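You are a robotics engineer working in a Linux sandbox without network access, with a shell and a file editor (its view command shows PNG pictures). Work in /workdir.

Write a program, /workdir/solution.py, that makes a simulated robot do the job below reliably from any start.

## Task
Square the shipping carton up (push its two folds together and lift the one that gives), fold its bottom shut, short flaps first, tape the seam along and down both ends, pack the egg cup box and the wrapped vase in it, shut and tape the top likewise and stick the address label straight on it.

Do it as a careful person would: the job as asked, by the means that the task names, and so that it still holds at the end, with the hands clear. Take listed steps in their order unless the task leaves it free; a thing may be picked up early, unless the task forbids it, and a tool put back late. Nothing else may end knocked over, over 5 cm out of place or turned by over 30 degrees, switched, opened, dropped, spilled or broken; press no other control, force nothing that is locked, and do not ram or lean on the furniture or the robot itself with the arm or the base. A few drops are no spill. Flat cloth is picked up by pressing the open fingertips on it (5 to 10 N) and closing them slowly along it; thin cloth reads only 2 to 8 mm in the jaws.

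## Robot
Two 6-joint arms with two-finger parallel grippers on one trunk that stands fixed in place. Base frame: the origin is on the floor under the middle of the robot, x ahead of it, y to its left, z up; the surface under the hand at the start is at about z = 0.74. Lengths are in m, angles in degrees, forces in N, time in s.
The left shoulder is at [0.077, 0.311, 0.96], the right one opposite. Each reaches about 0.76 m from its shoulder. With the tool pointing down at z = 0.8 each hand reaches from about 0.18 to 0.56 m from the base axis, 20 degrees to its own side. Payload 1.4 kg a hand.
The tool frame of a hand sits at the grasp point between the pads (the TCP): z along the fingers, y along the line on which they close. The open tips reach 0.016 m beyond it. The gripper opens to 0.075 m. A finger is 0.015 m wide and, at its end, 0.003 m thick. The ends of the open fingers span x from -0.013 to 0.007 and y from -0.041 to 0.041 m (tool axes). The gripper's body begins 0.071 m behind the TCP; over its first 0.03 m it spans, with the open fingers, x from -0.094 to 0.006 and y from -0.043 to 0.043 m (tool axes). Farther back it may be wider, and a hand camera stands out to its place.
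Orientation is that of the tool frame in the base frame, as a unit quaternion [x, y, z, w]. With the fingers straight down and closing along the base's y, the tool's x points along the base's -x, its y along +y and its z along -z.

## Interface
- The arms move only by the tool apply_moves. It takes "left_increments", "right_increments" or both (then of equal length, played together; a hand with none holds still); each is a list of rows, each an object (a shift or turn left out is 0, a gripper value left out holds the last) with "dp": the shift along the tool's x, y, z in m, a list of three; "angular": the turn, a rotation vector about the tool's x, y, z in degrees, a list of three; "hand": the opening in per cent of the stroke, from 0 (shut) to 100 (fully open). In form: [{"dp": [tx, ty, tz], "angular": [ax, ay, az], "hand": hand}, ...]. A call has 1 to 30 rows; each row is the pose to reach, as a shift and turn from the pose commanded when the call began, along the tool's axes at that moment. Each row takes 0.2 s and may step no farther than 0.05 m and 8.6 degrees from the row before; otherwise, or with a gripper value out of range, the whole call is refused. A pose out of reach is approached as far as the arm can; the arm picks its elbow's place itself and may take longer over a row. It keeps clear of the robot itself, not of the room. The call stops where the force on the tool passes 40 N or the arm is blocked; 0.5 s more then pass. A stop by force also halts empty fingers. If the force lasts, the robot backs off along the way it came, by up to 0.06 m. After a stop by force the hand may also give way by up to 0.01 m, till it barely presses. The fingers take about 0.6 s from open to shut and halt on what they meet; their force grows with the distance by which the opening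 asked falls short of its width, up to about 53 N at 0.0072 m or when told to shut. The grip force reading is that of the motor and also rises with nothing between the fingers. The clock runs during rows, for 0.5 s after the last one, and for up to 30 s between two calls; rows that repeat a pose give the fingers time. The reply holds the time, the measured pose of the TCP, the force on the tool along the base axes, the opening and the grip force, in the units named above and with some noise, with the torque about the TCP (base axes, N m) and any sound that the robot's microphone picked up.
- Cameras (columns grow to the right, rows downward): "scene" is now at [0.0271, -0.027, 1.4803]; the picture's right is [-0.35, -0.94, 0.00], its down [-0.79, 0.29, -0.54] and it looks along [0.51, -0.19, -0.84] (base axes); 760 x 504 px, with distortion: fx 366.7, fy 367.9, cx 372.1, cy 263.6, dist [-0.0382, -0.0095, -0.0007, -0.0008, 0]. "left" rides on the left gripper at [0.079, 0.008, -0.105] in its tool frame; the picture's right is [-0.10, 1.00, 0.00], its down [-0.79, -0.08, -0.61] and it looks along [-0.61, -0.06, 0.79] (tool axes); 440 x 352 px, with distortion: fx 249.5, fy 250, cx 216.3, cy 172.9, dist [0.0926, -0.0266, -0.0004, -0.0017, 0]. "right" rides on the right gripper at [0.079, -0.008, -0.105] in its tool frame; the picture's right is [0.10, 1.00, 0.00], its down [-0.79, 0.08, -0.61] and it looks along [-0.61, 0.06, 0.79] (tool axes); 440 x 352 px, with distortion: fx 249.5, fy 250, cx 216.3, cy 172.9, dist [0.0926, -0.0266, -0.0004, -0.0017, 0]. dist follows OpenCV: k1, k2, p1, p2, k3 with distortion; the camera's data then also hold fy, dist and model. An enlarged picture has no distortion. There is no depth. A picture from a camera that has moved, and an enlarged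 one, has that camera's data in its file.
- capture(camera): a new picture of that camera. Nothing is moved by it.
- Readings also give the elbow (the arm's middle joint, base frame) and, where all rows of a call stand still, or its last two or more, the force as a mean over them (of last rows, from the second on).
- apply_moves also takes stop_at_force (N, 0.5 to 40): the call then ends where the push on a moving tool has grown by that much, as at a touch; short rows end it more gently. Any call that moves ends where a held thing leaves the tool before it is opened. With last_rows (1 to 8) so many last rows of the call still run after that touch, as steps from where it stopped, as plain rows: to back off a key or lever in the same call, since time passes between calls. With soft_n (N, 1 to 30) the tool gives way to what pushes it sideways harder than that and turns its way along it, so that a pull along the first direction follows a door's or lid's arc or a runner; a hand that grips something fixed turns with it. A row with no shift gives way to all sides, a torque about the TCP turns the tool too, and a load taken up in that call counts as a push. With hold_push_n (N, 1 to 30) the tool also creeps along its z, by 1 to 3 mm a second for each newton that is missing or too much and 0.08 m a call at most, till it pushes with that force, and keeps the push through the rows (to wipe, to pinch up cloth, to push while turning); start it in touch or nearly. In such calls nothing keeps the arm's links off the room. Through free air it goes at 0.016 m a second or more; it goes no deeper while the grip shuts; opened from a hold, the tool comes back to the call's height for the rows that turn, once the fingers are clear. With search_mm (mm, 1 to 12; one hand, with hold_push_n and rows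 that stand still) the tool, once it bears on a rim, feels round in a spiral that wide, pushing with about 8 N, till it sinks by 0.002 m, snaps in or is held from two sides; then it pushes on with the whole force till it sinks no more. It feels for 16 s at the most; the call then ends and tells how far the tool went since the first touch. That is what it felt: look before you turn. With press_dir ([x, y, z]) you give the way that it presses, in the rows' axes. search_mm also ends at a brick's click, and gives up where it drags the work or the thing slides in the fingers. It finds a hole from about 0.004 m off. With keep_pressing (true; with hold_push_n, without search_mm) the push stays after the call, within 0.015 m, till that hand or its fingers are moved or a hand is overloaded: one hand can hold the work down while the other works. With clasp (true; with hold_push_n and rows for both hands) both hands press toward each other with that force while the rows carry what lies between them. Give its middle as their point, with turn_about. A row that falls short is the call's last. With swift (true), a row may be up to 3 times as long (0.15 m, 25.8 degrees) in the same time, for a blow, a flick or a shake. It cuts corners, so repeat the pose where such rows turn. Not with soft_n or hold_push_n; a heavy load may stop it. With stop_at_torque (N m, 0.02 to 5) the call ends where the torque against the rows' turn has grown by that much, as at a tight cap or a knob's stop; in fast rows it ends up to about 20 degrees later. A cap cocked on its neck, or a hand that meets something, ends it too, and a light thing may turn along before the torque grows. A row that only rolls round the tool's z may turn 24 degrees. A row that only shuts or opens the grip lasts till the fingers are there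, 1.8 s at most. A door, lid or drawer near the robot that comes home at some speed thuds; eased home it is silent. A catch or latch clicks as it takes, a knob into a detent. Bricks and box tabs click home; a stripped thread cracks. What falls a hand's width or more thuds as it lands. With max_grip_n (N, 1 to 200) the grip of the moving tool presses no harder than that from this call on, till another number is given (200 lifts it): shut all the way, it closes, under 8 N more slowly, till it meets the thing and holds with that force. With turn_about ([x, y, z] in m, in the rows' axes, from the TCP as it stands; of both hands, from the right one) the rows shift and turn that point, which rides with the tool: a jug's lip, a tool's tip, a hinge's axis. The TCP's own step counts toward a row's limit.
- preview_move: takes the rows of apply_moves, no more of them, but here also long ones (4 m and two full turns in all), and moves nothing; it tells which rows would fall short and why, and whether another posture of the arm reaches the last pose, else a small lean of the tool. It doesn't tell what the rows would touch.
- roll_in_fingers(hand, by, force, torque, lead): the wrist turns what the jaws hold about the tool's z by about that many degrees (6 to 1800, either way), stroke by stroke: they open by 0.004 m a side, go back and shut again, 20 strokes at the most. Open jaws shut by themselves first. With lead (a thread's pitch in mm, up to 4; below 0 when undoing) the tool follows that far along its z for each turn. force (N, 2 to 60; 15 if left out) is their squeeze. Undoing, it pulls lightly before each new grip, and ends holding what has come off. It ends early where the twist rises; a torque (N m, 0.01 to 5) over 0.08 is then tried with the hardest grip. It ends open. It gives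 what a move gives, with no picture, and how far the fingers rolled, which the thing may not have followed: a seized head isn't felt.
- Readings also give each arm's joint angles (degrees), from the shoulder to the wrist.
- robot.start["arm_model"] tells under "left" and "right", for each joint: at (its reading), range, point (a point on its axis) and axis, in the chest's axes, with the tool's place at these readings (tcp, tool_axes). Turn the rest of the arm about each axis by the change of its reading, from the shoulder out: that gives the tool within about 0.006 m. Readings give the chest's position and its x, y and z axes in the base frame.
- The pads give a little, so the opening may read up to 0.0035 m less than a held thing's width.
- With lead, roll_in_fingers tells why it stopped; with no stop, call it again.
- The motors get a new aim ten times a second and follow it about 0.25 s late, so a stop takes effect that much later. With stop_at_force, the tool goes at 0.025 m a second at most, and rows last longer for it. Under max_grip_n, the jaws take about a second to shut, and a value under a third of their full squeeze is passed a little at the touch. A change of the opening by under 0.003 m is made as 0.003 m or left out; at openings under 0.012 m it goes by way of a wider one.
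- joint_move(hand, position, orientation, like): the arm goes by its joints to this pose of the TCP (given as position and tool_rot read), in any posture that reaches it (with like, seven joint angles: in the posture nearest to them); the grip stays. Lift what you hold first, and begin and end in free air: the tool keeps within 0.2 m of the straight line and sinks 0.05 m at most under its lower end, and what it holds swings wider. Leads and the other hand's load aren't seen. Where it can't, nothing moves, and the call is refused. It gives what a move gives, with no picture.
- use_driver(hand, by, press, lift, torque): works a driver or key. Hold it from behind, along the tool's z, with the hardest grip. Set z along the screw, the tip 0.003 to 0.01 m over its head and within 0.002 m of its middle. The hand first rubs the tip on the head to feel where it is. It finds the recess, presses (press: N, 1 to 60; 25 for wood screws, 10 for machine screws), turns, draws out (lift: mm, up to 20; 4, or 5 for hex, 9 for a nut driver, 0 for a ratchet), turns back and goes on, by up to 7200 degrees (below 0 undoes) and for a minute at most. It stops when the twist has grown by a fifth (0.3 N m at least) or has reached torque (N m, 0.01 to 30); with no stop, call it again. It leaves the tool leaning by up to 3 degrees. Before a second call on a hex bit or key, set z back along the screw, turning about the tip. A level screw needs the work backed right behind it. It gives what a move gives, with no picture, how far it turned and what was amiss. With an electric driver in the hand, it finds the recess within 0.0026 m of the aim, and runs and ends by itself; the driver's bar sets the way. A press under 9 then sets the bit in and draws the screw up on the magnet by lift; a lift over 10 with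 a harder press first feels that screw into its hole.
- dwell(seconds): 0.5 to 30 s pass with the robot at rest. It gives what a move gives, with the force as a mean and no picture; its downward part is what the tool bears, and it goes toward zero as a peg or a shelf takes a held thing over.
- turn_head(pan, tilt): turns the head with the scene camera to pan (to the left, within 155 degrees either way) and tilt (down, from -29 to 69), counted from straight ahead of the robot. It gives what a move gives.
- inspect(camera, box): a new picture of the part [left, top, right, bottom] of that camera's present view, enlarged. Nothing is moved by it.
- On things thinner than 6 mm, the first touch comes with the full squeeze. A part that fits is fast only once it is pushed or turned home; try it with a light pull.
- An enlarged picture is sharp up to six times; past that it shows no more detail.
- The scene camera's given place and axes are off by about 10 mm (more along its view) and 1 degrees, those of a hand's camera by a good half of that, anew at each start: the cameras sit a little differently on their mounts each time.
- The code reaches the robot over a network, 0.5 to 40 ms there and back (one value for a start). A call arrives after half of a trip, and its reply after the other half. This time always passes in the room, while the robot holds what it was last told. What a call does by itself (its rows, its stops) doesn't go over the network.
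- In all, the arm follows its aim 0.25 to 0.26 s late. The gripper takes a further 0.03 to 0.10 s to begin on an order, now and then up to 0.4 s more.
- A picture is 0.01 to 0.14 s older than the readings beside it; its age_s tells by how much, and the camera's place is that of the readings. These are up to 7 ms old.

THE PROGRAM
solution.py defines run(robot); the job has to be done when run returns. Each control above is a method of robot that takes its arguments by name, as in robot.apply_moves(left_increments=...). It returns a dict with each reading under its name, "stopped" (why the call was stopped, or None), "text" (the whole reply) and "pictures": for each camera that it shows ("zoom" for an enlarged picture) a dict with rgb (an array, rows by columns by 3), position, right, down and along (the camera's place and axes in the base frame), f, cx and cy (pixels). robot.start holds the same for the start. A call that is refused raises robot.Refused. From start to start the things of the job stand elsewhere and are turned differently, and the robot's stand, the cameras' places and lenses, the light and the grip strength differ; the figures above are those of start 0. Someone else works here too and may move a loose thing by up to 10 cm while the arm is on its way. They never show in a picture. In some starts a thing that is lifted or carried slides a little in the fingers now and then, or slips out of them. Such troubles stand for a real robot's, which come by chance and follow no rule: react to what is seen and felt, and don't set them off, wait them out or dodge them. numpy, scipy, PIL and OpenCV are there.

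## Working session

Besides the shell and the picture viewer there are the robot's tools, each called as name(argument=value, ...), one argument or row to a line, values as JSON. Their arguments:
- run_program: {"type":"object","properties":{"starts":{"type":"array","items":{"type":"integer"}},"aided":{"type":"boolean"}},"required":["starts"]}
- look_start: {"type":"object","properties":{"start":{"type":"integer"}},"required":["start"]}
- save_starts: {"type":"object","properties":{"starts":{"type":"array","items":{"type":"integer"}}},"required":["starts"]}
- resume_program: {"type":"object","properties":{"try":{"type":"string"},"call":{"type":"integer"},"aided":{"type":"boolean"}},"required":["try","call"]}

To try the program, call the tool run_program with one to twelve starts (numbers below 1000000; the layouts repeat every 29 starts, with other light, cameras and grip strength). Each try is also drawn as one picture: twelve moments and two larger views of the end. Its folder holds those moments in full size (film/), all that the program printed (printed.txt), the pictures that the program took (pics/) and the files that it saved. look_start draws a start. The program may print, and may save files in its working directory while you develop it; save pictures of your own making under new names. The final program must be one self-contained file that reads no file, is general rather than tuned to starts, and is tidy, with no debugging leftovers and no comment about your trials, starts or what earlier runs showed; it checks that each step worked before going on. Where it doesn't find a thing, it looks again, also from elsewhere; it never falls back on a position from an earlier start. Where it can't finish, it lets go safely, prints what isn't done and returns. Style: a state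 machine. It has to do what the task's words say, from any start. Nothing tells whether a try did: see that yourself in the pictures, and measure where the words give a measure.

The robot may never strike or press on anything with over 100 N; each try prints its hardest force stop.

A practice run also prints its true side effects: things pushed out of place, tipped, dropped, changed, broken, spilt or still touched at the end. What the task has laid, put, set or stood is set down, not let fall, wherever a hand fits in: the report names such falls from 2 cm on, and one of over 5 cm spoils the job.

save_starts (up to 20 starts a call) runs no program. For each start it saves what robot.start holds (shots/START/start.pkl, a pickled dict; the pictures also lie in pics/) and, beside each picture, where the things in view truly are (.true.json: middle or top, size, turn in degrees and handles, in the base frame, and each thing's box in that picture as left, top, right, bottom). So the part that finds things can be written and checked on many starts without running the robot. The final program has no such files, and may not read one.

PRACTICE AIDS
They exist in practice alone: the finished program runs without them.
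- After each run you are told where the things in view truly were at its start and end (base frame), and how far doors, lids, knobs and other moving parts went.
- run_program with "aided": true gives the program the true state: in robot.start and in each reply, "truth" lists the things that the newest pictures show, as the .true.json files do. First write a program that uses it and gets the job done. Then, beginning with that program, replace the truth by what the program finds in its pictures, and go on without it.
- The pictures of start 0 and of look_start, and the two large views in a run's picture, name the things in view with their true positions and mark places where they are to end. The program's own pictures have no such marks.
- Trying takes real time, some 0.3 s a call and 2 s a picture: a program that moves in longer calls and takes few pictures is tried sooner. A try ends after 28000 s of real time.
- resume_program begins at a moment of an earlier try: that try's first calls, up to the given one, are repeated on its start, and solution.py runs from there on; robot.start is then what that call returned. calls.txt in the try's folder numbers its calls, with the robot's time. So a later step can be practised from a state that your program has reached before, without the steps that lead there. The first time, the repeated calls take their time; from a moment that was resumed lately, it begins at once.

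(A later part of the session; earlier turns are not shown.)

```bash
cd /workdir; cat dev/src/10_geometry.py dev/src/20_arm.py dev/src/30_rig.py
```

```text
"""Square up, tape, pack and label a shipping carton with two arms.

The file holds, in this order: geometry, a model of the soft arms, the layer that moves them,
vision (shapes fitted to colour outlines), the handling skills and the state machine of the job.
Lengths are in metres, angles in degrees, forces in newtons, all in the robot's base frame.
"""
import collections
import enum
import itertools
import re

import cv2
import numpy as np
from scipy.optimize import least_squares, minimize
from scipy.spatial.transform import Rotation

X, Y, Z = np.eye(3)
TABLE = 0.74


class Trouble(Exception):
    """A step did not go as planned."""


# ------------------------------------------------------------------------------------ geometry

def sin(angle):
    return np.sin(np.radians(angle))


def cos(angle):
    return np.cos(np.radians(angle))


def atan2(y, x):
    return np.degrees(np.arctan2(y, x))


def wrap(angle, period=360):
    return (angle + period / 2) % period - period / 2


def norm(vector):
    return float(np.linalg.norm(vector))


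def unit(vector):
    return np.asarray(vector, float) / norm(vector)


def heading(yaw):
    """The level unit vector at this yaw."""
    return np.array([cos(yaw), sin(yaw), 0.0])


def yaw_of(vector):
    return atan2(vector[1], vector[0])


def at_height(point, z):
    return np.array([point[0], point[1], z])


def rot(axis, angle):
    x, y, z = unit(axis)
    cross = np.array([[0, -z, y], [z, 0, -x], [-y, x, 0]])
    return np.eye(3) + sin(angle) * cross + (1 - cos(angle)) * cross @ cross


def rotvec(matrix):
    return Rotation.from_matrix(matrix).as_rotvec(degrees=True)


def turned(vector):
    return Rotation.from_rotvec(vector, degrees=True).as_matrix()


def angle_between(first, second):
    return norm(rotvec(first @ second.T))


def frame(z, x=None, y=None):
    """Axes with this z, and with x or y as near as can be to the one given."""
    z = unit(z)
    if x is None:
        x = np.cross(y, z)
    x = unit(x - z * (z @ x))
    return np.column_stack([x, np.cross(z, x), z])


FORWARD = frame(X, x=-Z)


def aim(yaw, pitch, roll=0):
    """Tool axes pointing along yaw and down by pitch; without roll the jaws are level."""
    return rot(Z, yaw) @ rot(Y, pitch) @ rot(X, roll) @ FORWARD


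# ---------------------------------------------------------------------------------------- arms

TCP = np.zeros(3)
TIP = np.array([0, 0, 0.016])
OPEN = 0.075


class Arm:
    """Kinematics and give of one arm, and what it was last told.

    Joints: base yaw, shoulder, elbow, wrist pitch, wrist yaw, roll.  They are springs with
    friction, so the pose sent leads the pose wanted by the deflection that the wanted push, the
    load and the friction need, plus a bias learnt from the readings.
    """

    UPPER, FORE, FORE_OFFSET, WRIST, TOOL, TOOL_OFFSET, SHOULDER = (
        0.264, 0.245, 0.06, 0.074, 0.1664, 0.044, 0.02)
    STIFFNESS = np.radians([80, 80, 80, 10, 10, 10.0])
    FRICTION = np.array([0.2, 1.0, 0.7, 0.8, 0.75, 0.75])

    def __init__(self, name):
        self.name = name
        self.side = 1 if name == "left" else -1
        self.base = self.read_base = np.array([0.06, 0.3 * self.side, 0.96])
        self.offsets = np.zeros(6)
        inward, outward = 100, 140
        self.low = np.array([-(inward if self.side > 0 else outward), -88, 21, -88, -88, -118.0])
        self.high = np.array([outward if self.side > 0 else inward, 118, 175, 88, 88, 118.0])
        self.weight, self.weight_at = 0.0, TCP

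    def read(self, reply):
        j, side = reply[f"{self.name}_joint angles"], self.side
        self.reading = (np.array(reply[f"{self.name}_position"]),
                        np.array([-side * j[0], j[1], j[3], j[4], side * (j[5] - 90), -side * j[6]]))
        self.joints = self.reading[1] + self.offsets
        self.position, self.axes = self.true_pose(self.reading)
        self.width = reply[f"{self.name}_width"]

    def read_pose(self, q):
        """The tool's pose as the robot reckons it from these joint readings."""
        position, axes = self.pose_at(q)
        return position - self.base + self.read_base, axes

    def true_pose(self, reading):
        position, q = reading
        true_position, axes = self.pose_at(q + self.offsets)
        return position + true_position - self.read_pose(q)[0], axes

    def calibrate(self, offsets, error):
        """Set how far the joints are off their readings, and the TCP when it points down."""
        q = np.array([-8 * self.side, 30, 85, 65, 0, 0])
        self.offsets = offsets
        self.base = self.read_base + error + self.pose_at(q)[0] - self.pose_at(q + offsets)[0]

    def stay(self):
        """Want the pose that the tool has, and no push."""
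        self.wanted = self.pose_at(self.joints)
        self.wrench, self.drag, self.bias = np.zeros((3, 6))
        self.joints_before, self.leaves_from, self.short_move = self.joints, None, False

    def increments(self, rows):
        """Rows of joint angles and openings in the form that the robot takes."""
        position, axes = self.read_pose(self.sent)
        steps = []
        for q, width in rows:
            pose = self.read_pose(q)
            steps.append({"dp": (axes.T @ (pose[0] - position)).tolist(),
                          "angular": rotvec(axes.T @ pose[1]).tolist()})
            if width is not None:
                steps[-1]["hand"] = float(np.clip(100 * width / OPEN, 0, 100))
        return steps

    def relax(self):
        """Forget the bias that was learnt in touch with something."""
        self.bias = np.zeros(6)

    def at(self, point):
        """Where a point of the tool is."""
        return self.position + self.axes @ point

    def aimed(self, point=TCP):
        """Where a point of the tool is wanted."""
        return self.wanted[0] + self.wanted[1] @ point

    def lag(self, point=TCP):
        return self.aimed(point) - self.at(point)

    def chain(self, q):
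        """The tool's pose, a point on each joint's axis, and these axes."""
        axes = rot(Z, q[0])
        across, shoulder = axes[:, 1], self.base + self.SHOULDER * axes[:, 0]
        axes = axes @ rot(Y, q[1])
        elbow = shoulder + self.UPPER * axes[:, 2]
        axes = axes @ rot(Y, q[2] - 90)
        wrist = elbow + axes @ [self.FORE, 0, self.FORE_OFFSET]
        axes = axes @ rot(Y, q[3])
        hand, up = wrist + self.WRIST * axes[:, 0], axes[:, 2]
        axes = axes @ rot(Z, q[4]) @ rot(X, q[5])
        pose = hand + axes @ [self.TOOL, 0, -self.TOOL_OFFSET], axes @ FORWARD
        return (pose, np.array([self.base, shoulder, elbow, wrist, hand, hand]),
                np.array([Z, across, across, across, up, axes[:, 0]]))

    def pose_at(self, q):
        return self.chain(q)[0]

    def solve(self, position, axes):
        """The joint angles of a tool pose, or None beyond the arm's length."""
        hand = position - self.TOOL * axes[:, 2] - self.TOOL_OFFSET * axes[:, 0] - self.base
        base_yaw = yaw_of(hand)
        _, y, z = (rot(Z, -base_yaw) @ axes).T
        wrist_yaw = atan2(z[1], np.hypot(z[0], z[2]))
        pitch = wrap(atan2(-z[2], z[0]) - 60) + 60
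        y = rot(Z, -wrist_yaw) @ rot(Y, -pitch) @ y
        out = norm(hand[:2]) - self.SHOULDER - self.WRIST * cos(pitch)
        up = hand[2] + self.WRIST * sin(pitch)
        fore = np.hypot(self.FORE, self.FORE_OFFSET)
        bend = (out ** 2 + up ** 2 - self.UPPER ** 2 - fore ** 2) / (2 * self.UPPER * fore)
        if abs(bend) > 1:
            return None
        bend = np.degrees(np.arccos(bend))
        shoulder = atan2(out, up) - atan2(fore * sin(bend), self.UPPER + fore * cos(bend))
        elbow = bend + atan2(self.FORE_OFFSET, self.FORE)
        return np.array([base_yaw, shoulder, elbow, pitch + 90 - shoulder - elbow, wrist_yaw,
                         atan2(y[2], y[1])])

    def joints_for(self, position, axes):
        q = self.solve(position, axes)
        if q is None:
            raise Trouble(f"the {self.name} hand cannot reach {np.round(position, 2)}")
        return q

    def room(self, point, axes, at=TCP):
        """How far the joints are from their limits and the trunk with this tool point there."""
        q = self.solve(point - axes @ at, axes)
        if q is None:
            return -90
        q = q - self.offsets
        return min((q - self.low).min(), (self.high - q).min(), q[2] - 26,
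                   max(69 + self.side * q[0], 35 - q[1]))

    def first_in_reach(self, goals, room=5):
        for goal in goals:
            if self.room(goal.point, goal.axes, goal.at) >= room:
                return goal
        raise Trouble(f"the {self.name} hand cannot reach {np.round(goal.point, 2)}")

    def torques(self, q, wrench):
        (position, _), points, axes = self.chain(q)
        return np.cross(axes, position - points) @ wrench[:3] + axes @ wrench[3:]

    def deflection(self, q, wrench):
        """How far the joints give under the load and under this push of the tool."""
        lift = self.weight * Z
        load = np.r_[lift, np.cross(self.pose_at(q)[1] @ self.weight_at, lift)]
        return self.torques(q, wrench + load) / self.STIFFNESS

    def learn(self, bearing=False, gain=0.8):
        """Split what the joints trail into friction and bias.

        While the tool is bearing on something, nothing is learnt along its push.
        """
        q = self.joints
        lag = self.sent + self.offsets - q - self.deflection(q, self.wrench)
        step = q - self.joints_before
        if not self.short_move:
            step = np.where(np.abs(self.drag) > 0.99, self.drag, 0)
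        moving = gain * (lag - self.FRICTION * np.sign(step) - self.bias)
        stuck = np.clip(self.bias, lag - self.FRICTION, lag + self.FRICTION) - self.bias
        change = np.where(np.abs(step) > 0.3, moving, stuck)
        if bearing and self.wrench.any():
            torques = self.torques(q, self.wrench)
            give = torques / self.STIFFNESS
            along = give * (torques @ change) / (torques @ give)
            change, lag = change - along, lag - along
        self.bias = self.bias + change
        self.drag = np.clip((lag - self.bias) / self.FRICTION, -1, 1)
        self.joints_before, self.leaves_from, self.short_move = q, q, True

    def links(self):
        """The light-coloured links as (end, end, radius)."""
        _, (_, shoulder, elbow, wrist, hand, _), _ = self.chain(self.joints)
        return [(shoulder, elbow, 0.07), (elbow, wrist, 0.075), (wrist, hand, 0.05)]


class Goal:
    """Where a point of the tool goes, the tool's axes and opening there, and its push.

    Whatever is None stays as it is.
    """

    def __init__(self, point=None, axes=None, width=None, push=(0, 0, 0), at=TCP):
        self.point, self.axes, self.width, self.at = point, axes, width, np.asarray(at, float)
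        self.push = None if push is None else np.asarray(push, float)


# -------------------------------------------------------------------------------------- motion

class Rig:
    """Moves both arms along legs; a leg is a dict that gives some arms a Goal each."""

    ROW_TIME, ROWS, ROW_SHIFT, ROW_TURN, ROW_FORCE = 0.2, 30, 0.046, 8, 4
    ASTRAY = 0.075

    def __init__(self, robot):
        self.robot = robot
        self.left, self.right = self.arms = Arm("left"), Arm("right")
        self.sounds = ""
        for arm in self.arms:
            arm.read(robot.start)
            arm.sent = arm.reading[1]
            arm.stay()

    def call(self, name, **arguments):
        try:
            reply = getattr(self.robot, name)(**arguments)
        except self.robot.Refused as refusal:
            raise Trouble(f"{name} was refused: {refusal}") from refusal
        if "left_position" in reply:
            for arm in self.arms:
                arm.read(reply)
        self.sounds += "".join(line for line in reply.get("text", "").splitlines() if "heard" in line)
        return reply

    def heard(self, sound):
        """Whether this sound came since the last time of asking."""
        sounds, self.sounds = self.sounds, ""
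        return sound in sounds

    def wait(self, seconds):
        self.call("dwell", seconds=seconds)

    def move(self, *legs, speed=0.15, turn=35, by_joints=False, **options):
        """Play the legs one after the other, in straight lines or by the joints."""
        arms = [arm for arm in self.arms if any(arm in leg for leg in legs)]
        rows = {arm: [] for arm in arms}
        plan = {arm: (arm.wanted, arm.wrench) for arm in arms}
        for leg in legs:
            paths = {arm: Path(arm, *plan[arm], leg.get(arm, Goal(push=None)), by_joints)
                     for arm in arms}
            count = max(path.rows_needed(speed, turn) for path in paths.values())
            for arm, path in paths.items():
                rows[arm] += [path.row(i / count) for i in range(1, count + 1)]
                plan[arm] = path.end, path.wrenches[1]
        commands = {arm: self._lead(arm, rows[arm]) for arm in arms}
        for arm in arms:
            arm.wanted, arm.wrench = plan[arm]
        self._send(self._spread(commands), options)
        for arm in arms:
            if norm(arm.lag()) > self.ASTRAY:
                raise Trouble(f"the {arm.name} hand is held off its way")

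    @staticmethod
    def _lead(arm, rows):
        """The joint angles to send so that the soft joints come to those wanted."""
        last = arm.joints_for(*arm.wanted) if arm.leaves_from is None else arm.leaves_from
        arm.leaves_from, commands = None, []
        for q, wrench, width in rows:
            arm.drag, last = np.clip(arm.drag + (q - last) / 0.4, -1, 1), q
            led = q + arm.deflection(q, wrench) + arm.FRICTION * arm.drag + arm.bias
            commands.append((np.clip(led - arm.offsets, arm.low + 1, arm.high - 1), width))
        return commands

    def _spread(self, commands):
        """The commands with more rows put in where a step is too long."""
        last = {arm: arm.sent for arm in commands}
        spread = {arm: [] for arm in commands}
        for row in zip(*commands.values()):
            parts = 1
            for arm, (q, _) in zip(commands, row):
                start, end = arm.pose_at(last[arm]), arm.pose_at(q)
                parts = max(parts, int(np.ceil(max(norm(end[0] - start[0]) / self.ROW_SHIFT,
                                                   angle_between(start[1], end[1]) / self.ROW_TURN))))
            for arm, (q, width) in zip(commands, row):
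                spread[arm] += [(part, width) for part in np.linspace(last[arm], q, parts + 1)[1:]]
                last[arm] = q
        return spread

    def _send(self, commands, options):
        """Send the commands, so many rows a call.

        Empty fingers that were astride something also count as having lost it; they go on.
        """
        while any(commands.values()):
            increments = {f"{arm.name}_increments": arm.increments(rows[:self.ROWS])
                          for arm, rows in commands.items()}
            for arm, rows in commands.items():
                arm.joints_before, arm.short_move = arm.joints, len(rows) <= 6
                arm.sent = rows[:self.ROWS][-1][0]
            stopped = self.call("apply_moves", **increments, **options)["stopped"]
            if not stopped:
                commands = {arm: rows[self.ROWS:] for arm, rows in commands.items()}
                continue
            for arm in self.arms:
                arm.sent = arm.reading[1]
            lost = re.search(r"row (\d+).*held thing left", stopped)
            if not lost or any(arm.weight for arm in commands):
                for arm in self.arms:
                    arm.stay()
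                raise Trouble(f"the move was stopped: {stopped}")
            commands = self._spread({arm: rows[int(lost[1]) - 1:] for arm, rows in commands.items()})

    def go(self, arm, *goal, speed=0.15, turn=35, **more):
        """Move one arm in a straight line."""
        self.move({arm: Goal(*goal, **more)}, speed=speed, turn=turn)

    def fly(self, *legs):
        """Move briskly through free air, by the joints."""
        self.move(*legs, speed=0.22, turn=40, by_joints=True)

    def jaws(self, arm, width, force=200):
        self.move({arm: Goal(width=width, push=None)}, max_grip_n=force)

    def settle(self, *arms, within=0.003):
        """Take up what the arms are still off their goals."""
        for _ in range(3):
            off = [arm for arm in arms
                   if norm(arm.lag()) > within or angle_between(arm.wanted[1], arm.axes) > 1.5]
            if not off:
                return
            for arm in off:
                arm.learn()
            self.move({arm: Goal(push=None) for arm in off})

    def track(self, *legs, tries=1, within=0.005, bearing=False, **pace):
        """Play the legs one call each, learning from each call what the joints trail."""
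        for leg in legs:
            for _ in range(tries):
                for arm in leg:
                    arm.learn(bearing)
                self.move(leg, **pace)
                if all(norm(arm.lag(goal.at)) < within for arm, goal in leg.items()):
                    break

    def relax(self):
        for arm in self.arms:
            arm.relax()

    def rest(self, *arms):
        """Bring these hands (or both) up beside the work."""
        self.relax()
        self.fly({arm: Goal([0.33, 0.36 * arm.side, 1.0], aim(-10 * arm.side, 55))
                  for arm in arms or self.arms})

    def aside(self, *arms):
        """Swing these hands (or both) out of the head's view."""
        self.fly({arm: Goal([0.21, 0.56 * arm.side, 1.0], aim(60 * arm.side, 55))
                  for arm in arms or self.arms})

    def withdraw(self, *arms):
        """Stop pushing, back these hands off from wherever they are and rest them."""
        for arm in arms:
            arm.stay()
        for back, up in ((0.0, 0.0), (0.03, 0.01), (0.02, 0.08), (0.02, 0.08)):
            for arm in arms:
                point = arm.aimed() - back * arm.wanted[1][:, 2] + up * Z
                if point[2] < 1.08 and arm.room(point, arm.wanted[1]) > 0:
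                    self.go(arm, point, speed=0.08)
        self.rest(*arms)


class Path:
    """One arm's part of a leg."""

    def __init__(self, arm, start, wrench, goal, by_joints):
        self.arm, self.start, self.goal, self.by_joints = arm, start, goal, by_joints
        axes = start[1] if goal.axes is None else goal.axes
        begin = start[0] + start[1] @ goal.at
        self.points = begin, begin if goal.point is None else np.asarray(goal.point, float)
        self.end = self.points[1] - axes @ goal.at, axes
        self.joints = arm.joints_for(*start), arm.joints_for(*self.end)
        self.turn = rotvec(axes @ start[1].T)
        self.wrenches = wrench, (wrench if goal.push is None
                                 else np.r_[goal.push, np.cross(axes @ goal.at, goal.push)])

    def rows_needed(self, speed, turn):
        shift = max(norm(self.end[0] - self.start[0]), norm(self.points[1] - self.points[0]))
        angle = max(norm(self.turn), self.by_joints * np.abs(self.joints[1] - self.joints[0]).max())
        force = np.abs(self.wrenches[1] - self.wrenches[0])[:3].max()
        rows = max(shift / speed / Rig.ROW_TIME, angle / turn / Rig.ROW_TIME, force / Rig.ROW_FORCE)
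        return max(1, int(np.ceil(rows - 1e-6)))

    def row(self, part):
        """Joint angles, wrench and opening this far along."""
        def between(ends):
            return ends[0] + (ends[1] - ends[0]) * part

        if self.by_joints:
            q = between(self.joints)
        else:
            axes = turned(self.turn * part) @ self.start[1]
            q = self.arm.joints_for(between(self.points) - axes @ self.goal.at, axes)
        return q, between(self.wrenches), self.goal.width
```

```bash
cd /workdir; cat dev/src/55_square.py dev/src/90_job.py dev/x_pop.py
```

```text
# ---------------------------------------------------------------------------- skills: squaring up

def drag_flat(rig, flat, to, turn):
    """Press two fingertips on the flat carton, slide its middle to `to` and turn it by `turn`."""
    def spot(arm, part):
        return flat.centre + part * (to - flat.centre) + 0.085 * arm.side * heading(90 + turn * (part - 0.5))

    def tips(part, up=0.0, press=0, pull=0.0):
        return {arm: Goal(spot(arm, part) + (0.011 + up) * Z, aim(yaw_of(spot(arm, 0.5) - arm.base), 62), 0,
                          press * (pull * unit(spot(arm, part + 0.1) - spot(arm, part)) - Z), TIP)
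                for arm in rig.arms}

    rig.fly(tips(0, 0.06))
    rig.move(tips(0, 0.02))
    rig.settle(*rig.arms)
    rig.move(tips(0), tips(0, 0, 7), speed=0.04)
    strokes = int(np.ceil(max(norm(to - flat.centre) / 0.04, abs(turn) / 15)))
    rig.track(*[tips(part, 0, 7, 0.35) for part in np.linspace(0, 1, strokes + 1)[1:]],
              tips(1, 0, 7, 0.2), speed=0.06, bearing=True)
    rig.relax()
    rig.move(tips(1), tips(1, 0.06), speed=0.08)
    rig.rest()


def upper_fold(low_fold, tube, angle):
    """Where the fold that gives is at this opening, given the one that stays on the table."""
    return low_fold + (LONG + 0.002 + 0.142 * cos(angle)) * tube.ex + (0.002 + 0.142 * sin(angle)) * Z


def diagonal(tube, angle, torque):
    """The push on the upper fold, toward the lower one, that opens the tube with this torque."""
    way = -unit(upper_fold(0, tube, angle))
    return way * torque / (SHORT * norm(np.cross(cos(angle) * tube.ex + sin(angle) * Z, way)))


def pop_open(rig, flat, pitch):
    """Push the two folds together, lift the one that gives, and bend the tube past square."""
    left, right = rig.arms
    edge, face = np.array([0, 0.003, 0.016]), np.array([0, 0.005, 0.008])

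    def stop(point, pitch=pitch, push=(0, 0, 0)):
        return Goal(point, frame(cos(pitch) * flat.ex - sin(pitch) * Z, x=-flat.ey), 0, push, edge)

    def pusher(point, lean, angle=0, push=(0, 0, 0)):
        return Goal(point, rot(flat.ey, lean) @ aim(flat.yaw + 90, 82 - angle / 5), 0, push, face)

    def squeeze(angle, lean, push):
        backing = -0.85 * push * (1, 1, 0) - 8 * Z
        return {left: stop(at_height(low - 0.002 * flat.ex, TABLE), np.interp(angle, (50, 95), (pitch, 33)), backing),
                right: pusher(upper_fold(low, flat, angle), lean, angle, push)}

    def pressing(angle, lean, force):
        return squeeze(angle, lean, -force * unit(upper_fold(0, flat, angle)))

    low, high = flat.at(-0.016), flat.at(LONG + SHORT + 0.016, 0, 0.012)
    rig.fly({left: stop(low - 0.015 * flat.ex + 0.06 * Z), right: pusher(high + 0.06 * Z, 16)})
    rig.move({left: stop(low + 0.02 * Z), right: pusher(high + 0.02 * Z, 16)})
    rig.settle(left, right)
    rig.move({left: stop(low), right: pusher(high, 16)},
             {left: stop(low, push=-8 * Z), right: pusher(high, 16, push=-2 * Z)}, speed=0.03)
    high = at_height(high, right.at(face)[2] + 0.002)
    low = flat.at((left.at(edge) - flat.point) @ flat.ex, 0, high[2] - TABLE - 0.012)
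    rig.move({right: pusher(high + 0.004 * Z, 16)}, speed=0.03)
    rig.track({right: pusher(high, 16)}, {right: pusher(upper_fold(low, flat, 4), 16)}, speed=0.03)
    rig.move(pressing(4, 16, 5))
    rig.move(pressing(20, 16, 6), speed=0.04)
    lifted = right.at(face)[2]
    if lifted < TABLE + 0.025:
        raise Trouble("the fold does not lift")
    for lean in (16, 9, 2, 22):
        rig.move(pressing(20, lean, 21), turn=10)
        if right.at(face)[2] > lifted + 0.008:
            break
    rig.move(pressing(28, 16, 17), pressing(37, 15, 12), pressing(48, 14, 9), speed=0.04)
    opened = norm(right.at(face) - left.at(edge)) < LONG + SHORT - 0.02
    if opened:
        rig.track(*[squeeze(angle, 20 - angle / 7, diagonal(flat, angle, 0.42)) for angle in range(58, 110, 10)],
                  speed=0.08, bearing=True)
        rig.relax()
        rig.move(*[squeeze(angle, 8, diagonal(flat, angle, torque))
                   for angle, torque in ((90, 0.25), (75, 0.12), (60, 0))], speed=0.08)
    else:
        rig.move(pressing(20, 16, 6), pressing(4, 16, 4), pressing(4, 16, 0), speed=0.05)
    rig.move({left: Goal(left.aimed() - 0.04 * flat.ex + 0.03 * Z),
              right: Goal(right.aimed() + 0.035 * flat.ex + 0.02 * Z)}, speed=0.06)
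    rig.move({left: Goal(left.aimed() - 0.03 * flat.ex + 0.08 * Z), right: Goal(right.aimed() + 0.05 * Z)})
    rig.rest()
    return opened


def shove(rig, tube, to):
    """Push the lying tube along with the open fingers on its lower fold till it lies as `to` does."""
    arm = rig.left

    def fingers(place, along, up=0.012):
        return {arm: Goal(place.at(along, 0, up), aim(place.yaw, 60, 180), OPEN, at=TIP)}

    rig.fly(fingers(tube, -0.05, 0.1))
    rig.move(fingers(tube, -0.02))
    rig.settle(arm)
    rig.track(*[fingers(tube.toward(to, part), 0.003) for part in (0, 0.15, 0.4, 0.7, 1)], speed=0.07)
    rig.move(fingers(to, -0.05, 0.06))
    rig.rest(arm)


def set_square(rig, tube, hold):
    """Fold the tube over as far as it goes and hold it there, so that it springs back to square."""
    left, right = rig.arms
    edge, low = np.array([-0.003, 0.003, 0.016]), tube.at(-0.012)

    def stop(back=0.0, up=0.0, down=0):
        return Goal(low - back * tube.ex + up * Z, rot(tube.ey, -58) @ aim(tube.yaw + 90, 62), 0, -down * Z, edge)

    def fork(angle, effort=1.0, off=0.0):
        """The open fingers astride the upper fold; they part as it widens."""
        inward = -cos(angle / 2) * tube.ex - sin(angle / 2) * Z
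        steep = min(88, 42 + 1.5 * (angle - 100))
        way = -unit(upper_fold(0, tube, angle)) if angle < 100 else -cos(steep) * tube.ex - sin(steep) * Z
        torque = effort * min(0.45, 0.009 * max(angle - tube.angle, 0) + 0.05)
        push = way * torque / (SHORT * norm(np.cross(cos(angle) * tube.ex + sin(angle) * Z, way)))
        return Goal(upper_fold(low, tube, angle) + (0.025 * cos(angle / 2) - off) * inward,
                    rot(tube.ey, 90 - angle / 2) @ aim(tube.yaw + 90, 78), 0.05 * sin(angle / 2), push, TIP)

    before = fork(tube.angle, 0, 0.07)
    rig.fly({left: stop(0.03, 0.06), right: Goal(before.point + 0.05 * Z, before.axes, before.width, at=TIP)})
    rig.move({left: stop(0.003, 0.015), right: before})
    rig.settle(left, right)
    rig.move({left: stop()}, {left: stop(down=8)}, speed=0.03)
    rig.move({right: fork(tube.angle)}, speed=0.05)
    rig.move(*[{right: fork(angle)} for angle in np.linspace(tube.angle, 118, 8)[1:]], speed=0.06)
    rig.move({right: fork(126), left: stop(0.002, 0.004)}, {right: fork(132), left: stop(0.07, 0.01)},
             {right: fork(137), left: stop(0.13, 0.03)}, speed=0.1)
    rig.go(right, push=-20 * Z - 1.5 * tube.ex, at=TIP)
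    rig.wait(hold)
    rig.move(*[{right: fork(angle, effort)} for angle, effort in ((132, 0.6), (120, 0.3), (105, 0))],
             {right: fork(95, 0, 0.07)}, speed=0.08)
    rig.rest()


def stand_up(rig, tube, to):
    """Pinch the upper bottom flap and tip the tube onto its top flaps, to stand as `to` does."""
    arm = rig.right
    start = tube.at(LONG / 2 + SHORT * cos(tube.angle) + 0.018, -0.105)
    end = to.at(0.018, SHORT / 2 + 0.001)

    def tipped(angle, bend, up=0.0):
        turn = wrap(to.yaw - tube.yaw) * angle / 90
        point = start + (end - start) * angle / 90 + (0.269 * sin(32.1 + angle) + up) * Z
        return Goal(point, rot(-heading(tube.yaw + turn), angle + bend) @ aim(tube.yaw + turn + 135, 0, -90))

    pinch = tipped(0, 22, 0.006)
    rig.fly({arm: Goal(pinch.point - 0.06 * tube.ey + 0.06 * tube.ex + 0.058 * Z,
                       rot(-tube.ex, 12) @ pinch.axes, 0.045)})
    rig.go(arm, pinch.point - 0.045 * tube.ey + 0.03 * tube.ex + 0.013 * Z, rot(-tube.ex, 8) @ pinch.axes)
    rig.settle(arm)
    rig.move({arm: pinch}, speed=0.06)
    rig.settle(arm)
    rig.jaws(arm, 0, force=25)
    check_pinched(arm)
    arm.weight = 0.6
    rig.move(*[{arm: tipped(angle, max(12, 22 - angle / 3))} for angle in (10, 20, 30, 45, 60, 75, 90)],
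             speed=0.08, turn=25)
    arm.weight = 0
    rig.move({arm: tipped(90, 0, -0.003)}, speed=0.04)
    rig.jaws(arm, 0.038)
    rig.go(arm, arm.aimed() - 0.07 * arm.wanted[1][:, 2])
    rig.rest(arm)


def check_pinched(arm):
    if not 0.0008 < arm.width < 0.012:
        raise Trouble(f"the {arm.name} fingers missed the flap")


# ----------------------------------------------------------------------------- the state machine

class State(enum.Enum):
    SURVEY = "find the things"
    CLEAR = "move the wares out of the way"
    OPEN_UP = "push the carton open"
    SQUARE = "square the carton"
    STAND_UP = "stand the carton up"
    FOLD_SHORT = "fold the short flaps"
    FOLD_LONG = "fold the long flaps"
    TAKE_GUN = "take the tape gun"
    TAPE = "tape the seam"
    LAY_GUN = "lay the tape gun down"
    TURN_OVER = "turn the carton over"
    PACK = "pack the wares"
    LABEL = "stick the label on"
    TIDY = "put the tape gun back"
    DONE = "done"


class Job:
    """One method for each state: it looks, acts, checks the outcome and names the next state."""

    VISITS = 5
    PARKING = ((0.31, 0.58, 40), (0.42, 0.49, 40))

    def __init__(self, robot):
        self.rig = Rig(robot)
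        self.eyes = Eyes(self.rig)
        self.state, self.visits = State.SURVEY, collections.Counter()
        self.bottom_up = True
        self.parked = {}

    def step(self):
        self.visits[self.state, self.bottom_up] += 1
        try:
            self.state = getattr(self, self.state.name.lower())()
        except Trouble as trouble:
            print(f"Trouble while trying to {self.state.value}: {trouble}.")
            self.recover()

    def tries(self):
        return self.visits[self.state, self.bottom_up]

    def recover(self):
        self.rig.withdraw(*self.rig.arms)

    def survey(self):
        rig, eyes = self.rig, self.eyes
        rig.aside()
        if not calibrate(rig, eyes, eyes.find_flat()) and self.tries() < 2:
            return State.SURVEY
        rig.aside()
        self.tube = eyes.find_flat()
        eyes.note_backdrop(self.tube)
        self.gun_home = eyes.find_gun()
        self.feeder_edge = eyes.find_label().feeder_corners()[:, 1].max()
        return State.CLEAR

    def clear(self):
        rig, eyes = self.rig, self.eyes
        rig.aside(rig.left)
        items = [eyes.find_item(ware) for ware in (EGG_BOX, VASE) if ware not in self.parked]
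        item = min(items, key=lambda item: norm(item.point - rig.left.base))
        place = Item(item.ware, *self.PARKING[len(self.parked)])
        grasp = take_hold(rig, eyes, item, plan_grasp)
        if not grasp.firm:
            draw_nearer(rig)
            return State.CLEAR
        lift(rig, grasp)
        set_down(rig, grasp, place)
        seen = eyes.item_under(rig.left, place)
        if not seen or norm(seen.point - place.point) > 0.03:
            raise Trouble(f"the {item.ware.name} is not where it was laid")
        self.parked[item.ware] = seen
        return State.CLEAR if len(items) > 1 else State.OPEN_UP

    def open_up(self):
        rig, eyes = self.rig, self.eyes
        rig.rest()
        to = np.array([0.41, max(0.08, self.feeder_edge + 0.237), TABLE])
        for _ in range(8):
            flat = eyes.find_flat()
            turn, far = wrap(-90 - flat.yaw), norm(to - flat.centre)
            if abs(turn) < 4 and far < 0.015:
                break
            drag_flat(rig, flat, to, 0 if far > 0.04 and abs(turn) > 25 else np.clip(turn, -45, 45))
        else:
            raise Trouble("the carton will not be drawn into place")
        if not pop_open(rig, flat, (50, 56, 44)[(self.tries() - 1) % 3]):
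            return State.OPEN_UP
        self.tube = Tube(*flat.at(-0.014)[:2], flat.yaw, 55)
        return State.SQUARE

    def square(self):
        rig, eyes = self.rig, self.eyes
        self.tube = eyes.find_tube(self.tube)
        if self.tube.angle > 80:
            return State.STAND_UP
        to = Tube(self.tube.point[0], max(0.125, self.feeder_edge + 0.29), -90, self.tube.angle)
        if self.tube.point[1] > to.point[1] + 0.03:
            shove(rig, self.tube, to)
            self.tube = eyes.find_tube(to)
        set_square(rig, self.tube, 25)
        self.tube = Tube(*self.tube.at(-0.012)[:2], self.tube.yaw, 88)
        return State.SQUARE

    def stand_up(self):
        self.box = Box(0.42, 0, -90, Box.ON_FLAPS, self.tube.angle - 90)
        stand_up(self.rig, self.tube, self.box)
        return State.FOLD_SHORT

    def bring(self, place, slide, *more):
        """Slide the standing carton to this place, unless it is there."""
        for _ in range(3):
            self.box = self.eyes.find_box(self.box)
            if self.box.near(place, 0.018, 5):
                return
            before, self.box = self.box, self.box.changed(place)
            slide(self.rig, before, place, *more)
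        self.box = self.eyes.find_box(self.box)

    def fold_short(self):
        self.bring(Placed(0.42, 0.01, -90), swivel)
        reached = fold_short_flaps(self.rig, self.box, 15)
        self.box = self.box.changed(flaps=(90, 90, 0, 0))
        return State.FOLD_LONG if reached > 125 else State.FOLD_SHORT

    def fold_long(self):
        self.bring(Placed(0.435, 0.015, -32), swivel)
        short = fold_long_flaps(self.rig, self.box, 10)
        self.box = self.box.changed(flaps=(90, 90, 53, 53))
        return State.TAKE_GUN if short < 0.02 else State.FOLD_LONG

    def take_gun(self):
        rig, eyes = self.rig, self.eyes
        self.box = eyes.find_box(self.box)
        rig.aside(rig.right)
        self.gun = eyes.find_gun()
        rig.rest(rig.right)
        tilt = handle_tilt(rig.right, self.gun)
        if not tilt:
            drag_gun(rig, self.gun, *self.pull_for(self.gun))
            return State.TAKE_GUN
        lift_gun(rig, self.gun, tilt)
        self.held = HeldGun()
        return State.TAPE

    def pull_for(self, gun):
        """The shift and turn that bring the gun's handle within reach."""
        arm = self.rig.right
        way = unit((arm.base - gun.point) * (1, 1, 0))
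        for far in np.arange(0.02, 0.075, 0.01):
            turn = np.clip(wrap(yaw_of(way) + 85 - gun.yaw), -280 * far, 0)
            if handle_tilt(arm, Gun(*(gun.point + far * way)[:2], gun.yaw + turn), room=20):
                break
        return far * way, turn

    def tape(self):
        taping = Taping(self.rig, self.box, self.held)
        taping.approach()
        self.held = taping.held = self.eyes.gun_in_hand(self.rig.right, self.held) or self.held
        taping.up_the_end()
        taping.along_the_seam()
        taping.down_the_end()
        taping.cut()
        self.box = self.box.changed(flaps=(90, 90, 90, 90))
        return State.LAY_GUN

    def lay_gun(self):
        arm, grip = self.rig.right, self.held.values[0] - HeldGun.OUT
        parts = (0,) if self.bottom_up else np.linspace(1, 0, 11)
        for place in (self.gun.toward(self.gun_home, part) for part in parts):
            tilt = handle_tilt(arm, Gun(*place.at(grip)[:2], place.yaw), 42, 8)
            if tilt:
                break
        lay_gun(self.rig, self.held, place, tilt or 46)
        return State.TURN_OVER if self.bottom_up else State.LABEL

    def turn_over(self):
        self.bring(Placed(0.43, 0.14, 20), swing, 3)
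        turn_over(self.rig, self.box)
        self.box = Box(*self.box.point[:2], self.box.yaw, Box.ON_BOTTOM)
        self.bottom_up = False
        return State.PACK

    def pack(self):
        rig, eyes = self.rig, self.eyes
        self.box = eyes.find_box(self.box)
        ware = list(self.parked)[-1]
        grasp = take_hold(rig, eyes, self.parked[ware], packing_grasp)
        lift(rig, grasp)
        lay_in(rig, grasp, self.box, -1 if len(self.parked) > 1 else 1)
        del self.parked[ware]
        return State.PACK if self.parked else State.FOLD_SHORT

    def label(self):
        rig, eyes = self.rig, self.eyes
        self.bring(Placed(0.45, 0.02, 22), swing, 4.5)
        rig.aside(rig.right)
        label = eyes.find_label()
        rig.rest(rig.right)
        roll = peel_label(rig, label)
        place = Label(*self.box.at(0, -0.02)[:2], self.box.yaw, self.box.high + 0.001)
        lay_label(rig, place, roll)
        print(vars(eyes.measure_label(place)))
        return State.TIDY

    def tidy(self):
        rig = self.rig
        rig.aside(rig.right)
        gun = self.eyes.find_gun()
        rig.rest(rig.right)
        if norm(gun.centre - self.gun_home.centre) < 0.03 and abs(wrap(gun.yaw - self.gun_home.yaw)) < 20:
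            return State.DONE
        drag_gun(rig, gun, self.gun_home.point - gun.point, wrap(self.gun_home.yaw - gun.yaw))
        return State.TIDY


def run(robot):
    job = Job(robot)
    while job.state is not State.DONE and job.tries() < Job.VISITS:
        job.step()
left,right=rig.arms; flat=eyes.find_flat(); face=np.array([0,0.005,0.008])
def trial(pl,w,F=21):
    global flat
    edge=np.array([0,0.003+w/2,0.016])
    def stop(point,push=(0,0,0)): return Goal(point,frame(cos(pl)*flat.ex-sin(pl)*Z,x=-flat.ey),w,push,edge)
    def pusher(point,lean=16,push=(0,0,0)): return Goal(point,rot(flat.ey,lean)@aim(flat.yaw+90,80),0,push,face)
    low,high=flat.at(-0.016),flat.at(0.356,0,0.012); rig.relax()
    rig.fly({left:stop(low+0.025*Z),right:pusher(high+0.025*Z)}); rig.settle(left,right)
    rig.move({left:stop(low),right:pusher(high)},{left:stop(low,-8*Z),right:pusher(high,16,-2*Z)},speed=0.03)
    z0=right.at(face)[2]; low=flat.at((left.at(edge)-flat.point)@flat.ex)
    rig.move({right:pusher(at_height(high,z0+0.006))},speed=0.03)
    C=at_height(low+0.345*flat.ex,z0+0.002)
    rig.track({right:pusher(at_height(high,z0+0.002))},{right:pusher(C)},speed=0.03)
    def both(f,up,lean=16):
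        d=unit(0.34*flat.ex+(up+0.005)*Z)
        return {left:stop(low-0.002*flat.ex,0.85*f*d*(1,1,0)-8*Z),right:pusher(C+up*Z,lean,-f*d)}
    rig.move(both(5,0)); C=right.at(face); gap=norm(right.at(face)-left.at(edge))
    rig.move(both(6,0.04),speed=0.04); res=[]
    for lean in(16,10,4,-2,-8):
        rig.move(both(F,0.04,lean),turn=10); eyes.look(flat.centre,0.5); res.append((T['shipping carton left wall']['now'],round(norm(right.at(face)-left.at(edge))*1000,1),round(np.degrees(np.arcsin(-right.axes[:,2]@flat.ex)))))
        if res[-1][0]>8: break
    print(f'L{pl} w{w*1000:.0f} z0 {z0:.4f} gap {gap:.4f} up {(right.at(face)[2]-z0)*1000:.0f}',res,right.at(face)[0].round(3))
    rig.move(both(4,0.04),both(3,0),both(0,0),speed=0.05)
    rig.move({left:stop(low-0.015*flat.ex+0.03*Z),right:pusher(C+0.02*flat.ex+0.01*Z)},{right:pusher(C+0.02*flat.ex+0.03*Z)})
    flat=eyes.find_flat()
    if flat.point[1]>0.28 or abs(flat.yaw+90)>6:
        rig.rest(); drag_flat(rig,flat,np.array([0.41,0.07,TABLE]),-90-flat.yaw); flat=eyes.find_flat()
for c in [(50,0),(43,0),(35,0),(56,0.003),(50,0.003),(43,0.003),(35,0),(43,0)]:
    try: trial(*c)
    except Trouble as e: print(c,e); rig.withdraw(left,right); flat=eyes.find_flat()
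```

```bash
cd /workdir; cat dev/exp.py dev/src/45_things.py
```

```text
"dev driver: checkpoints, trace, snapshots"
import sys, time, glob, traceback, json
import prog
from prog import *
from harness import *
CFG=json.load(open('/workdir/dev/cfg.json'))
def short(T):
    o=[]; g=lambda n:T.get('shipping carton '+n)
    for n,t in sorted(T.items()):
        if 'now' in t and ('left wall' in n or 'flap' in n and abs(t['now'])>4): o.append(''.join(w[0] for w in n.split()[2:4])+'=%d'%t['now'])
    t=T.get('shipping carton')
    if t: o.append('front %s %d/%d'%(np.round(t['centre'],3).tolist(),t['yaw'],t['tilt']))
    return ' '.join(o)
def true_box(T):
    l,r=(np.array(T[f'shipping carton {s} wall']['centre']) for s in('left','right')); return (l+r)/2,yaw_of(r-l)
def run(robot):
    px=Proxy(robot); job=None; tr=open('trace.txt','w',buffering=1); T=px.truth
    if robot.start.get('time_s',0)>0:
        key=(robot.start['time_s'],list(robot.start['left_position']))
        for f in sorted(glob.glob('/workdir/runs/*/ck*.state'),reverse=True):
            if f.endswith('_%.1f.state'%key[0]):
                k,n,t,j=pickle.load(open(f,'rb'))
                if np.allclose(k[1],key[1],atol=1e-3): job=j; px.n=n; T.update(t); job.rig.robot=px; print('resumed',f[14:]); break
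        assert job
    else: job=Job(px)
    rig,eyes=job.rig,job.eyes
    def snap(name,P=None,size=0.6):
        if P is None: P=np.array([0.43,0.04,0.85])
        if eyes.pan is None: return
        old=px.last; Eyes.look(eyes,P,size); cv2.imwrite(f's{px.n:03d}_{name}.png',px.last['pictures']['zoom']['rgb'][:,:,::-1])
    move=Rig.move
    def traced(self,*legs,**k):
        fr=[f for f in traceback.extract_stack()[:-1] if f.filename.endswith(('prog.py','<string>'))]; fr=[f for f in fr if f.filename=='<string>' or f.lineno>Path.row.__code__.co_firstlineno+20] or fr
        try: move(self,*legs,**k)
        finally:
            f=fr[-1]; s=f'{px.n} {f.name}:{f.lineno}'
            for a in rig.arms:
                gs=[leg[a] for leg in legs if a in leg]
                if gs:
                    at=gs[-1].at; s+=f" | {a.name[0]} {np.round(a.at(at),3).tolist()} d{np.round(-a.lag(at)*1000).astype(int).tolist()} r{angle_between(a.axes,a.wanted[1]):.0f} F{np.round(px.last.get(a.name+'_ft_force',0)).astype(int).tolist()} w{a.width*1000:.1f}"
            s=s.replace(', ',',')
            if f.name in CFG['snap']:
                c=CFG['snap'][f.name]; a=[a for a in rig.arms if any(a in leg for leg in legs)][-1]
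                snap(f'{f.name[:8]}{f.lineno}',a.position if c[0]=='hand' else np.array(c[0]),c[1]); s+=' :: '+short(T)+''.join(f" {n[:5]} {np.round(T[n]['centre'],3).tolist()} {T[n]['yaw']:.0f}/{T[n]['tilt']}" for n in c[2:] if n in T)
            print(s,file=tr)
    Rig.move=traced
    def watch(name,show):
        f=getattr(Eyes,name)
        def g(self,*a,**k):
            r=f(self,*a,**k)
            try: s=show(r) if r is not None else None
            except KeyError: s=''
            print(px.n,name,r is not None and hasattr(r,'point') and (np.round(r.point[:2],3).tolist(),round(r.yaw)),s,file=tr); return r
        setattr(Eyes,name,g)
    def err(n,p,yaw,per=360): t=T[n]; return f"err {((p-t['centre'])[:2]*1000).round().tolist()} {wrap(yaw-t['yaw'],per):.1f}"
    for n in('find_flat','find_tube'): watch(n,lambda r:f'angle {r.angle:.0f} '+err('shipping carton',r.at(0.1),r.yaw)+' '+short(T))
    for n in('find_item','item_under'): watch(n,lambda r:r.ware.name+' '+err(r.ware.name,r.point,r.yaw,180))
    watch('find_label',lambda r:err('address label',r.point,r.yaw-90)); watch('find_gun',lambda r:err('red tape gun',r.at(0.035,0.009),r.yaw+180))
    watch('find_box',lambda r:f'skew {r.skew:.0f} flaps {np.round(r.flaps).tolist()} '+(f"err {((r.point-true_box(T)[0])[:2]*1000).round().tolist()} {wrap(r.yaw-true_box(T)[1],180):.1f} "+short(T) if T else ''))
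    def true_held():
        t=T['red tape gun']; a=rig.right; h,c=(a.axes.T@(np.array(p)-a.position) for p in(t['handles'][0],t['centre'])); d=c-h
        sw=atan2(-d[2],d[0]); l=rot(Y,sw).T@h; return f"true out {l[0]+0.129:.3f} deep {h[2]+(l[0])*sin(sw):.3f} swing {sw:.0f}"
    watch('gun_in_hand',lambda r:str(np.round(r.values,3))+true_held())
    watch('measure_label',lambda r:err('address label',r.point,r.yaw-90))
    if CFG.get('script'):
        env=dict(globals(),**locals())
        try: exec(open('/workdir/dev/'+CFG['script']).read(),env)
        except Exception: print(''.join(traceback.format_exc().splitlines(True)[-7:]))
        return
    t0=time.time(); line=''
    try:
      while job.state is not State.DONE and job.tries()<CFG.get('visits',Job.VISITS):
        name=job.state.name+('' if job.bottom_up else '2')
        if name==CFG.get('stop') and line: break
        if line or not px.n:
          if px.n:
            rig.wait(0.5); rig.robot=None
            pickle.dump(((px.last['time_s'],list(px.last['left_position'])),px.n,T,job),open(f"ck{px.n:03d}_{name}_{px.last['time_s']:.1f}.state",'wb')); rig.robot=px
        print('==',name,px.n,file=tr); line+=f' {name}@{px.n}'
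        job.step()
        if CFG.get('film'): snap(name,None,0.7)
    finally:
        print(line,'->',job.state.name,px.n,f'{time.time()-t0:.0f}s',short(T))
        if CFG.get("away",0): px.turn_head(pan=150,tilt=-20); px.capture(camera='scene')
# ------------------------------------------------------------------------ the things of the job

LONG, SHORT, HEIGHT, FLAP, CARD = 0.2, 0.14, 0.106, 0.07, 0.0037


def cuboid(centre, axes, size, chamfer=0.0):
    signs = np.array(list(itertools.product((-1, 1), repeat=3)))
    halves = np.asarray(size) / 2 - chamfer * (1 - np.eye(3))
    return centre + np.vstack([signs * half for half in halves]) @ axes.T


class Placed:
    """Something on the table: a point of it, its yaw and its level axes ex and ey."""

    def __init__(self, x, y, yaw):
        self.point, self.yaw = np.array([x, y, TABLE]), yaw
        self.ex, self.ey = heading(yaw), heading(yaw + 90)

    def at(self, along=0.0, across=0.0, up=0.0):
        return self.point + along * self.ex + across * self.ey + up * Z

    def toward(self, other, part):
        """The place this part of the way to another one."""
        point = self.point + part * (other.point - self.point)
        return Placed(*point[:2], self.yaw + part * wrap(other.yaw - self.yaw))

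    def near(self, other, shift, turn):
        return norm(other.point - self.point) < shift and abs(wrap(other.yaw - self.yaw)) < turn


class Tube(Placed):
    """The carton lying on its front wall, flat or opened by `angle`.

    Its point is the middle of the fold that stays on the table; ex runs over the front wall to
    the other fold and the bottom flaps lie toward -ey.
    """

    def __init__(self, x, y, yaw, angle=2):
        super().__init__(x, y, yaw)
        self.angle = angle
        self.centre = self.at((LONG + SHORT * cos(angle)) / 2)

    def shape(self):
        side = cos(self.angle) * self.ex + sin(self.angle) * Z
        fold, walls, flaps = self.at(up=CARD), [], []
        for way, length in ((self.ex, LONG), (side, SHORT), (-self.ex, LONG), (-side, SHORT)):
            outer = fold + CARD * np.cross(self.ey, way)
            for part, more, half in ((walls, 0.002, HEIGHT / 2), (flaps, -0.002, HEIGHT / 2 + FLAP)):
                part += [outer + along * way + across * self.ey
                         for along in (-more, length + more) for across in (-half, half)]
            fold = fold + length * way
        return [walls, flaps]


class Box(Placed):
    """The standing carton, with its long walls along ex and its front wall toward -ey.

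    `high` is the height of the upper hinges.  The upper flaps (short at -ex and +ex, long at -ey
    and +ey) are folded in by `flaps`, and the short walls are out of square by `skew`.
    """

    ON_FLAPS, ON_BOTTOM = 0.179, 0.110

    def __init__(self, x, y, yaw, high, skew=0.0, flaps=(0, 0, 0, 0)):
        super().__init__(x, y, yaw)
        self.high, self.skew, self.flaps = high, skew, tuple(flaps)

    def changed(self, place=None, flaps=None):
        place = place or self
        return Box(*place.point[:2], place.yaw, self.high, self.skew, flaps or self.flaps)

    def shape(self):
        along, across = (LONG / 2 + 0.002) * self.ex, (SHORT / 2 + 0.002) * heading(self.yaw + 90 + self.skew)
        parts = [[self.at(up=up) + a * along + b * across
                  for up in (0, self.high) for a in (-1, 1) for b in (-1, 1)]]
        hinges = ((-along, across), (along, across), (-across, along), (across, along))
        for (out, half), angle in zip(hinges, self.flaps):
            way = cos(angle) * Z - sin(angle) * unit(out)
            parts.append([self.at(up=self.high) + out + end * 0.97 * half + r * way
                          for end in (-1, 1) for r in (0, FLAP)])
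        return parts


Ware = collections.namedtuple("Ware", "name colour size chamfer")
EGG_BOX = Ware("egg cup box", PINK, (0.1, 0.054, 0.046), 0.0)
VASE = Ware("wrapped vase", MINT, (0.125, 0.046, 0.044), 0.007)


class Item(Placed):
    """One of the wares, lying with its length along ex."""

    def __init__(self, ware, x, y, yaw, floor=0.0):
        super().__init__(x, y, yaw)
        self.ware, self.centre = ware, self.at(up=floor + ware.size[2] / 2)

    def shape(self):
        return [cuboid(self.centre, rot(Z, self.yaw), self.ware.size, self.ware.chamfer)]


class Label(Placed):
    """The address label, its red band toward ex; it bends in three strips."""

    LENGTH, WIDTH, STRIP, ON_FEEDER = 0.114, 0.076, 0.038, 0.075

    def __init__(self, x, y, yaw, high=ON_FEEDER):
        super().__init__(x, y, yaw)
        self.centre = self.at(up=high)

    def shape(self):
        return [cuboid(self.centre, rot(Z, self.yaw), (self.LENGTH, self.WIDTH, 0))]

    def feeder_corners(self):
        return cuboid(self.at(0.026), rot(Z, self.yaw), (0.118, 0.12, 0))


class Gun(Placed):
    """The tape gun lying on its side; its point is under the roll and its handle runs along ex."""

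    RADIUS, MIDDLE, TOP = 0.055, 0.029, 0.054
    ROLLER = np.array([-0.106, 0.061, 0])
    HUB = np.array([0.038 * heading(a) + 0.025 * Z for a in range(0, 360, 20)])
    HANDLE = cuboid(np.array([0.129, 0.026, 0]), np.eye(3), (0.118, 0.02, 0.032), 0.002)

    @classmethod
    def red_parts(cls, origin, axes):
        return [origin + part @ axes.T for part in (cls.HUB, cls.HANDLE)]

    def __init__(self, x, y, yaw):
        super().__init__(x, y, yaw)
        self.centre = self.at(0.035, 0.009)

    def shape(self):
        return self.red_parts(self.at(up=self.MIDDLE), rot(Z, self.yaw))


class HeldGun:
    """The tape gun in the tool's axes: how far out its roll is, how deep it sits, how it has swung."""

    OUT = 0.095

    def __init__(self, out=OUT, deep=0.0, swing=0.0):
        self.values, self.swing = (out, deep, swing), rot(Y, swing)
        self.origin, self.axes = deep * Z + self.swing @ (out, -0.024, 0), self.swing @ np.diag([-1, 1, -1])
        self.roller = self.origin + self.axes @ Gun.ROLLER

    def shape(self, arm):
        return Gun.red_parts(arm.at(self.origin), arm.axes @ self.axes)
```

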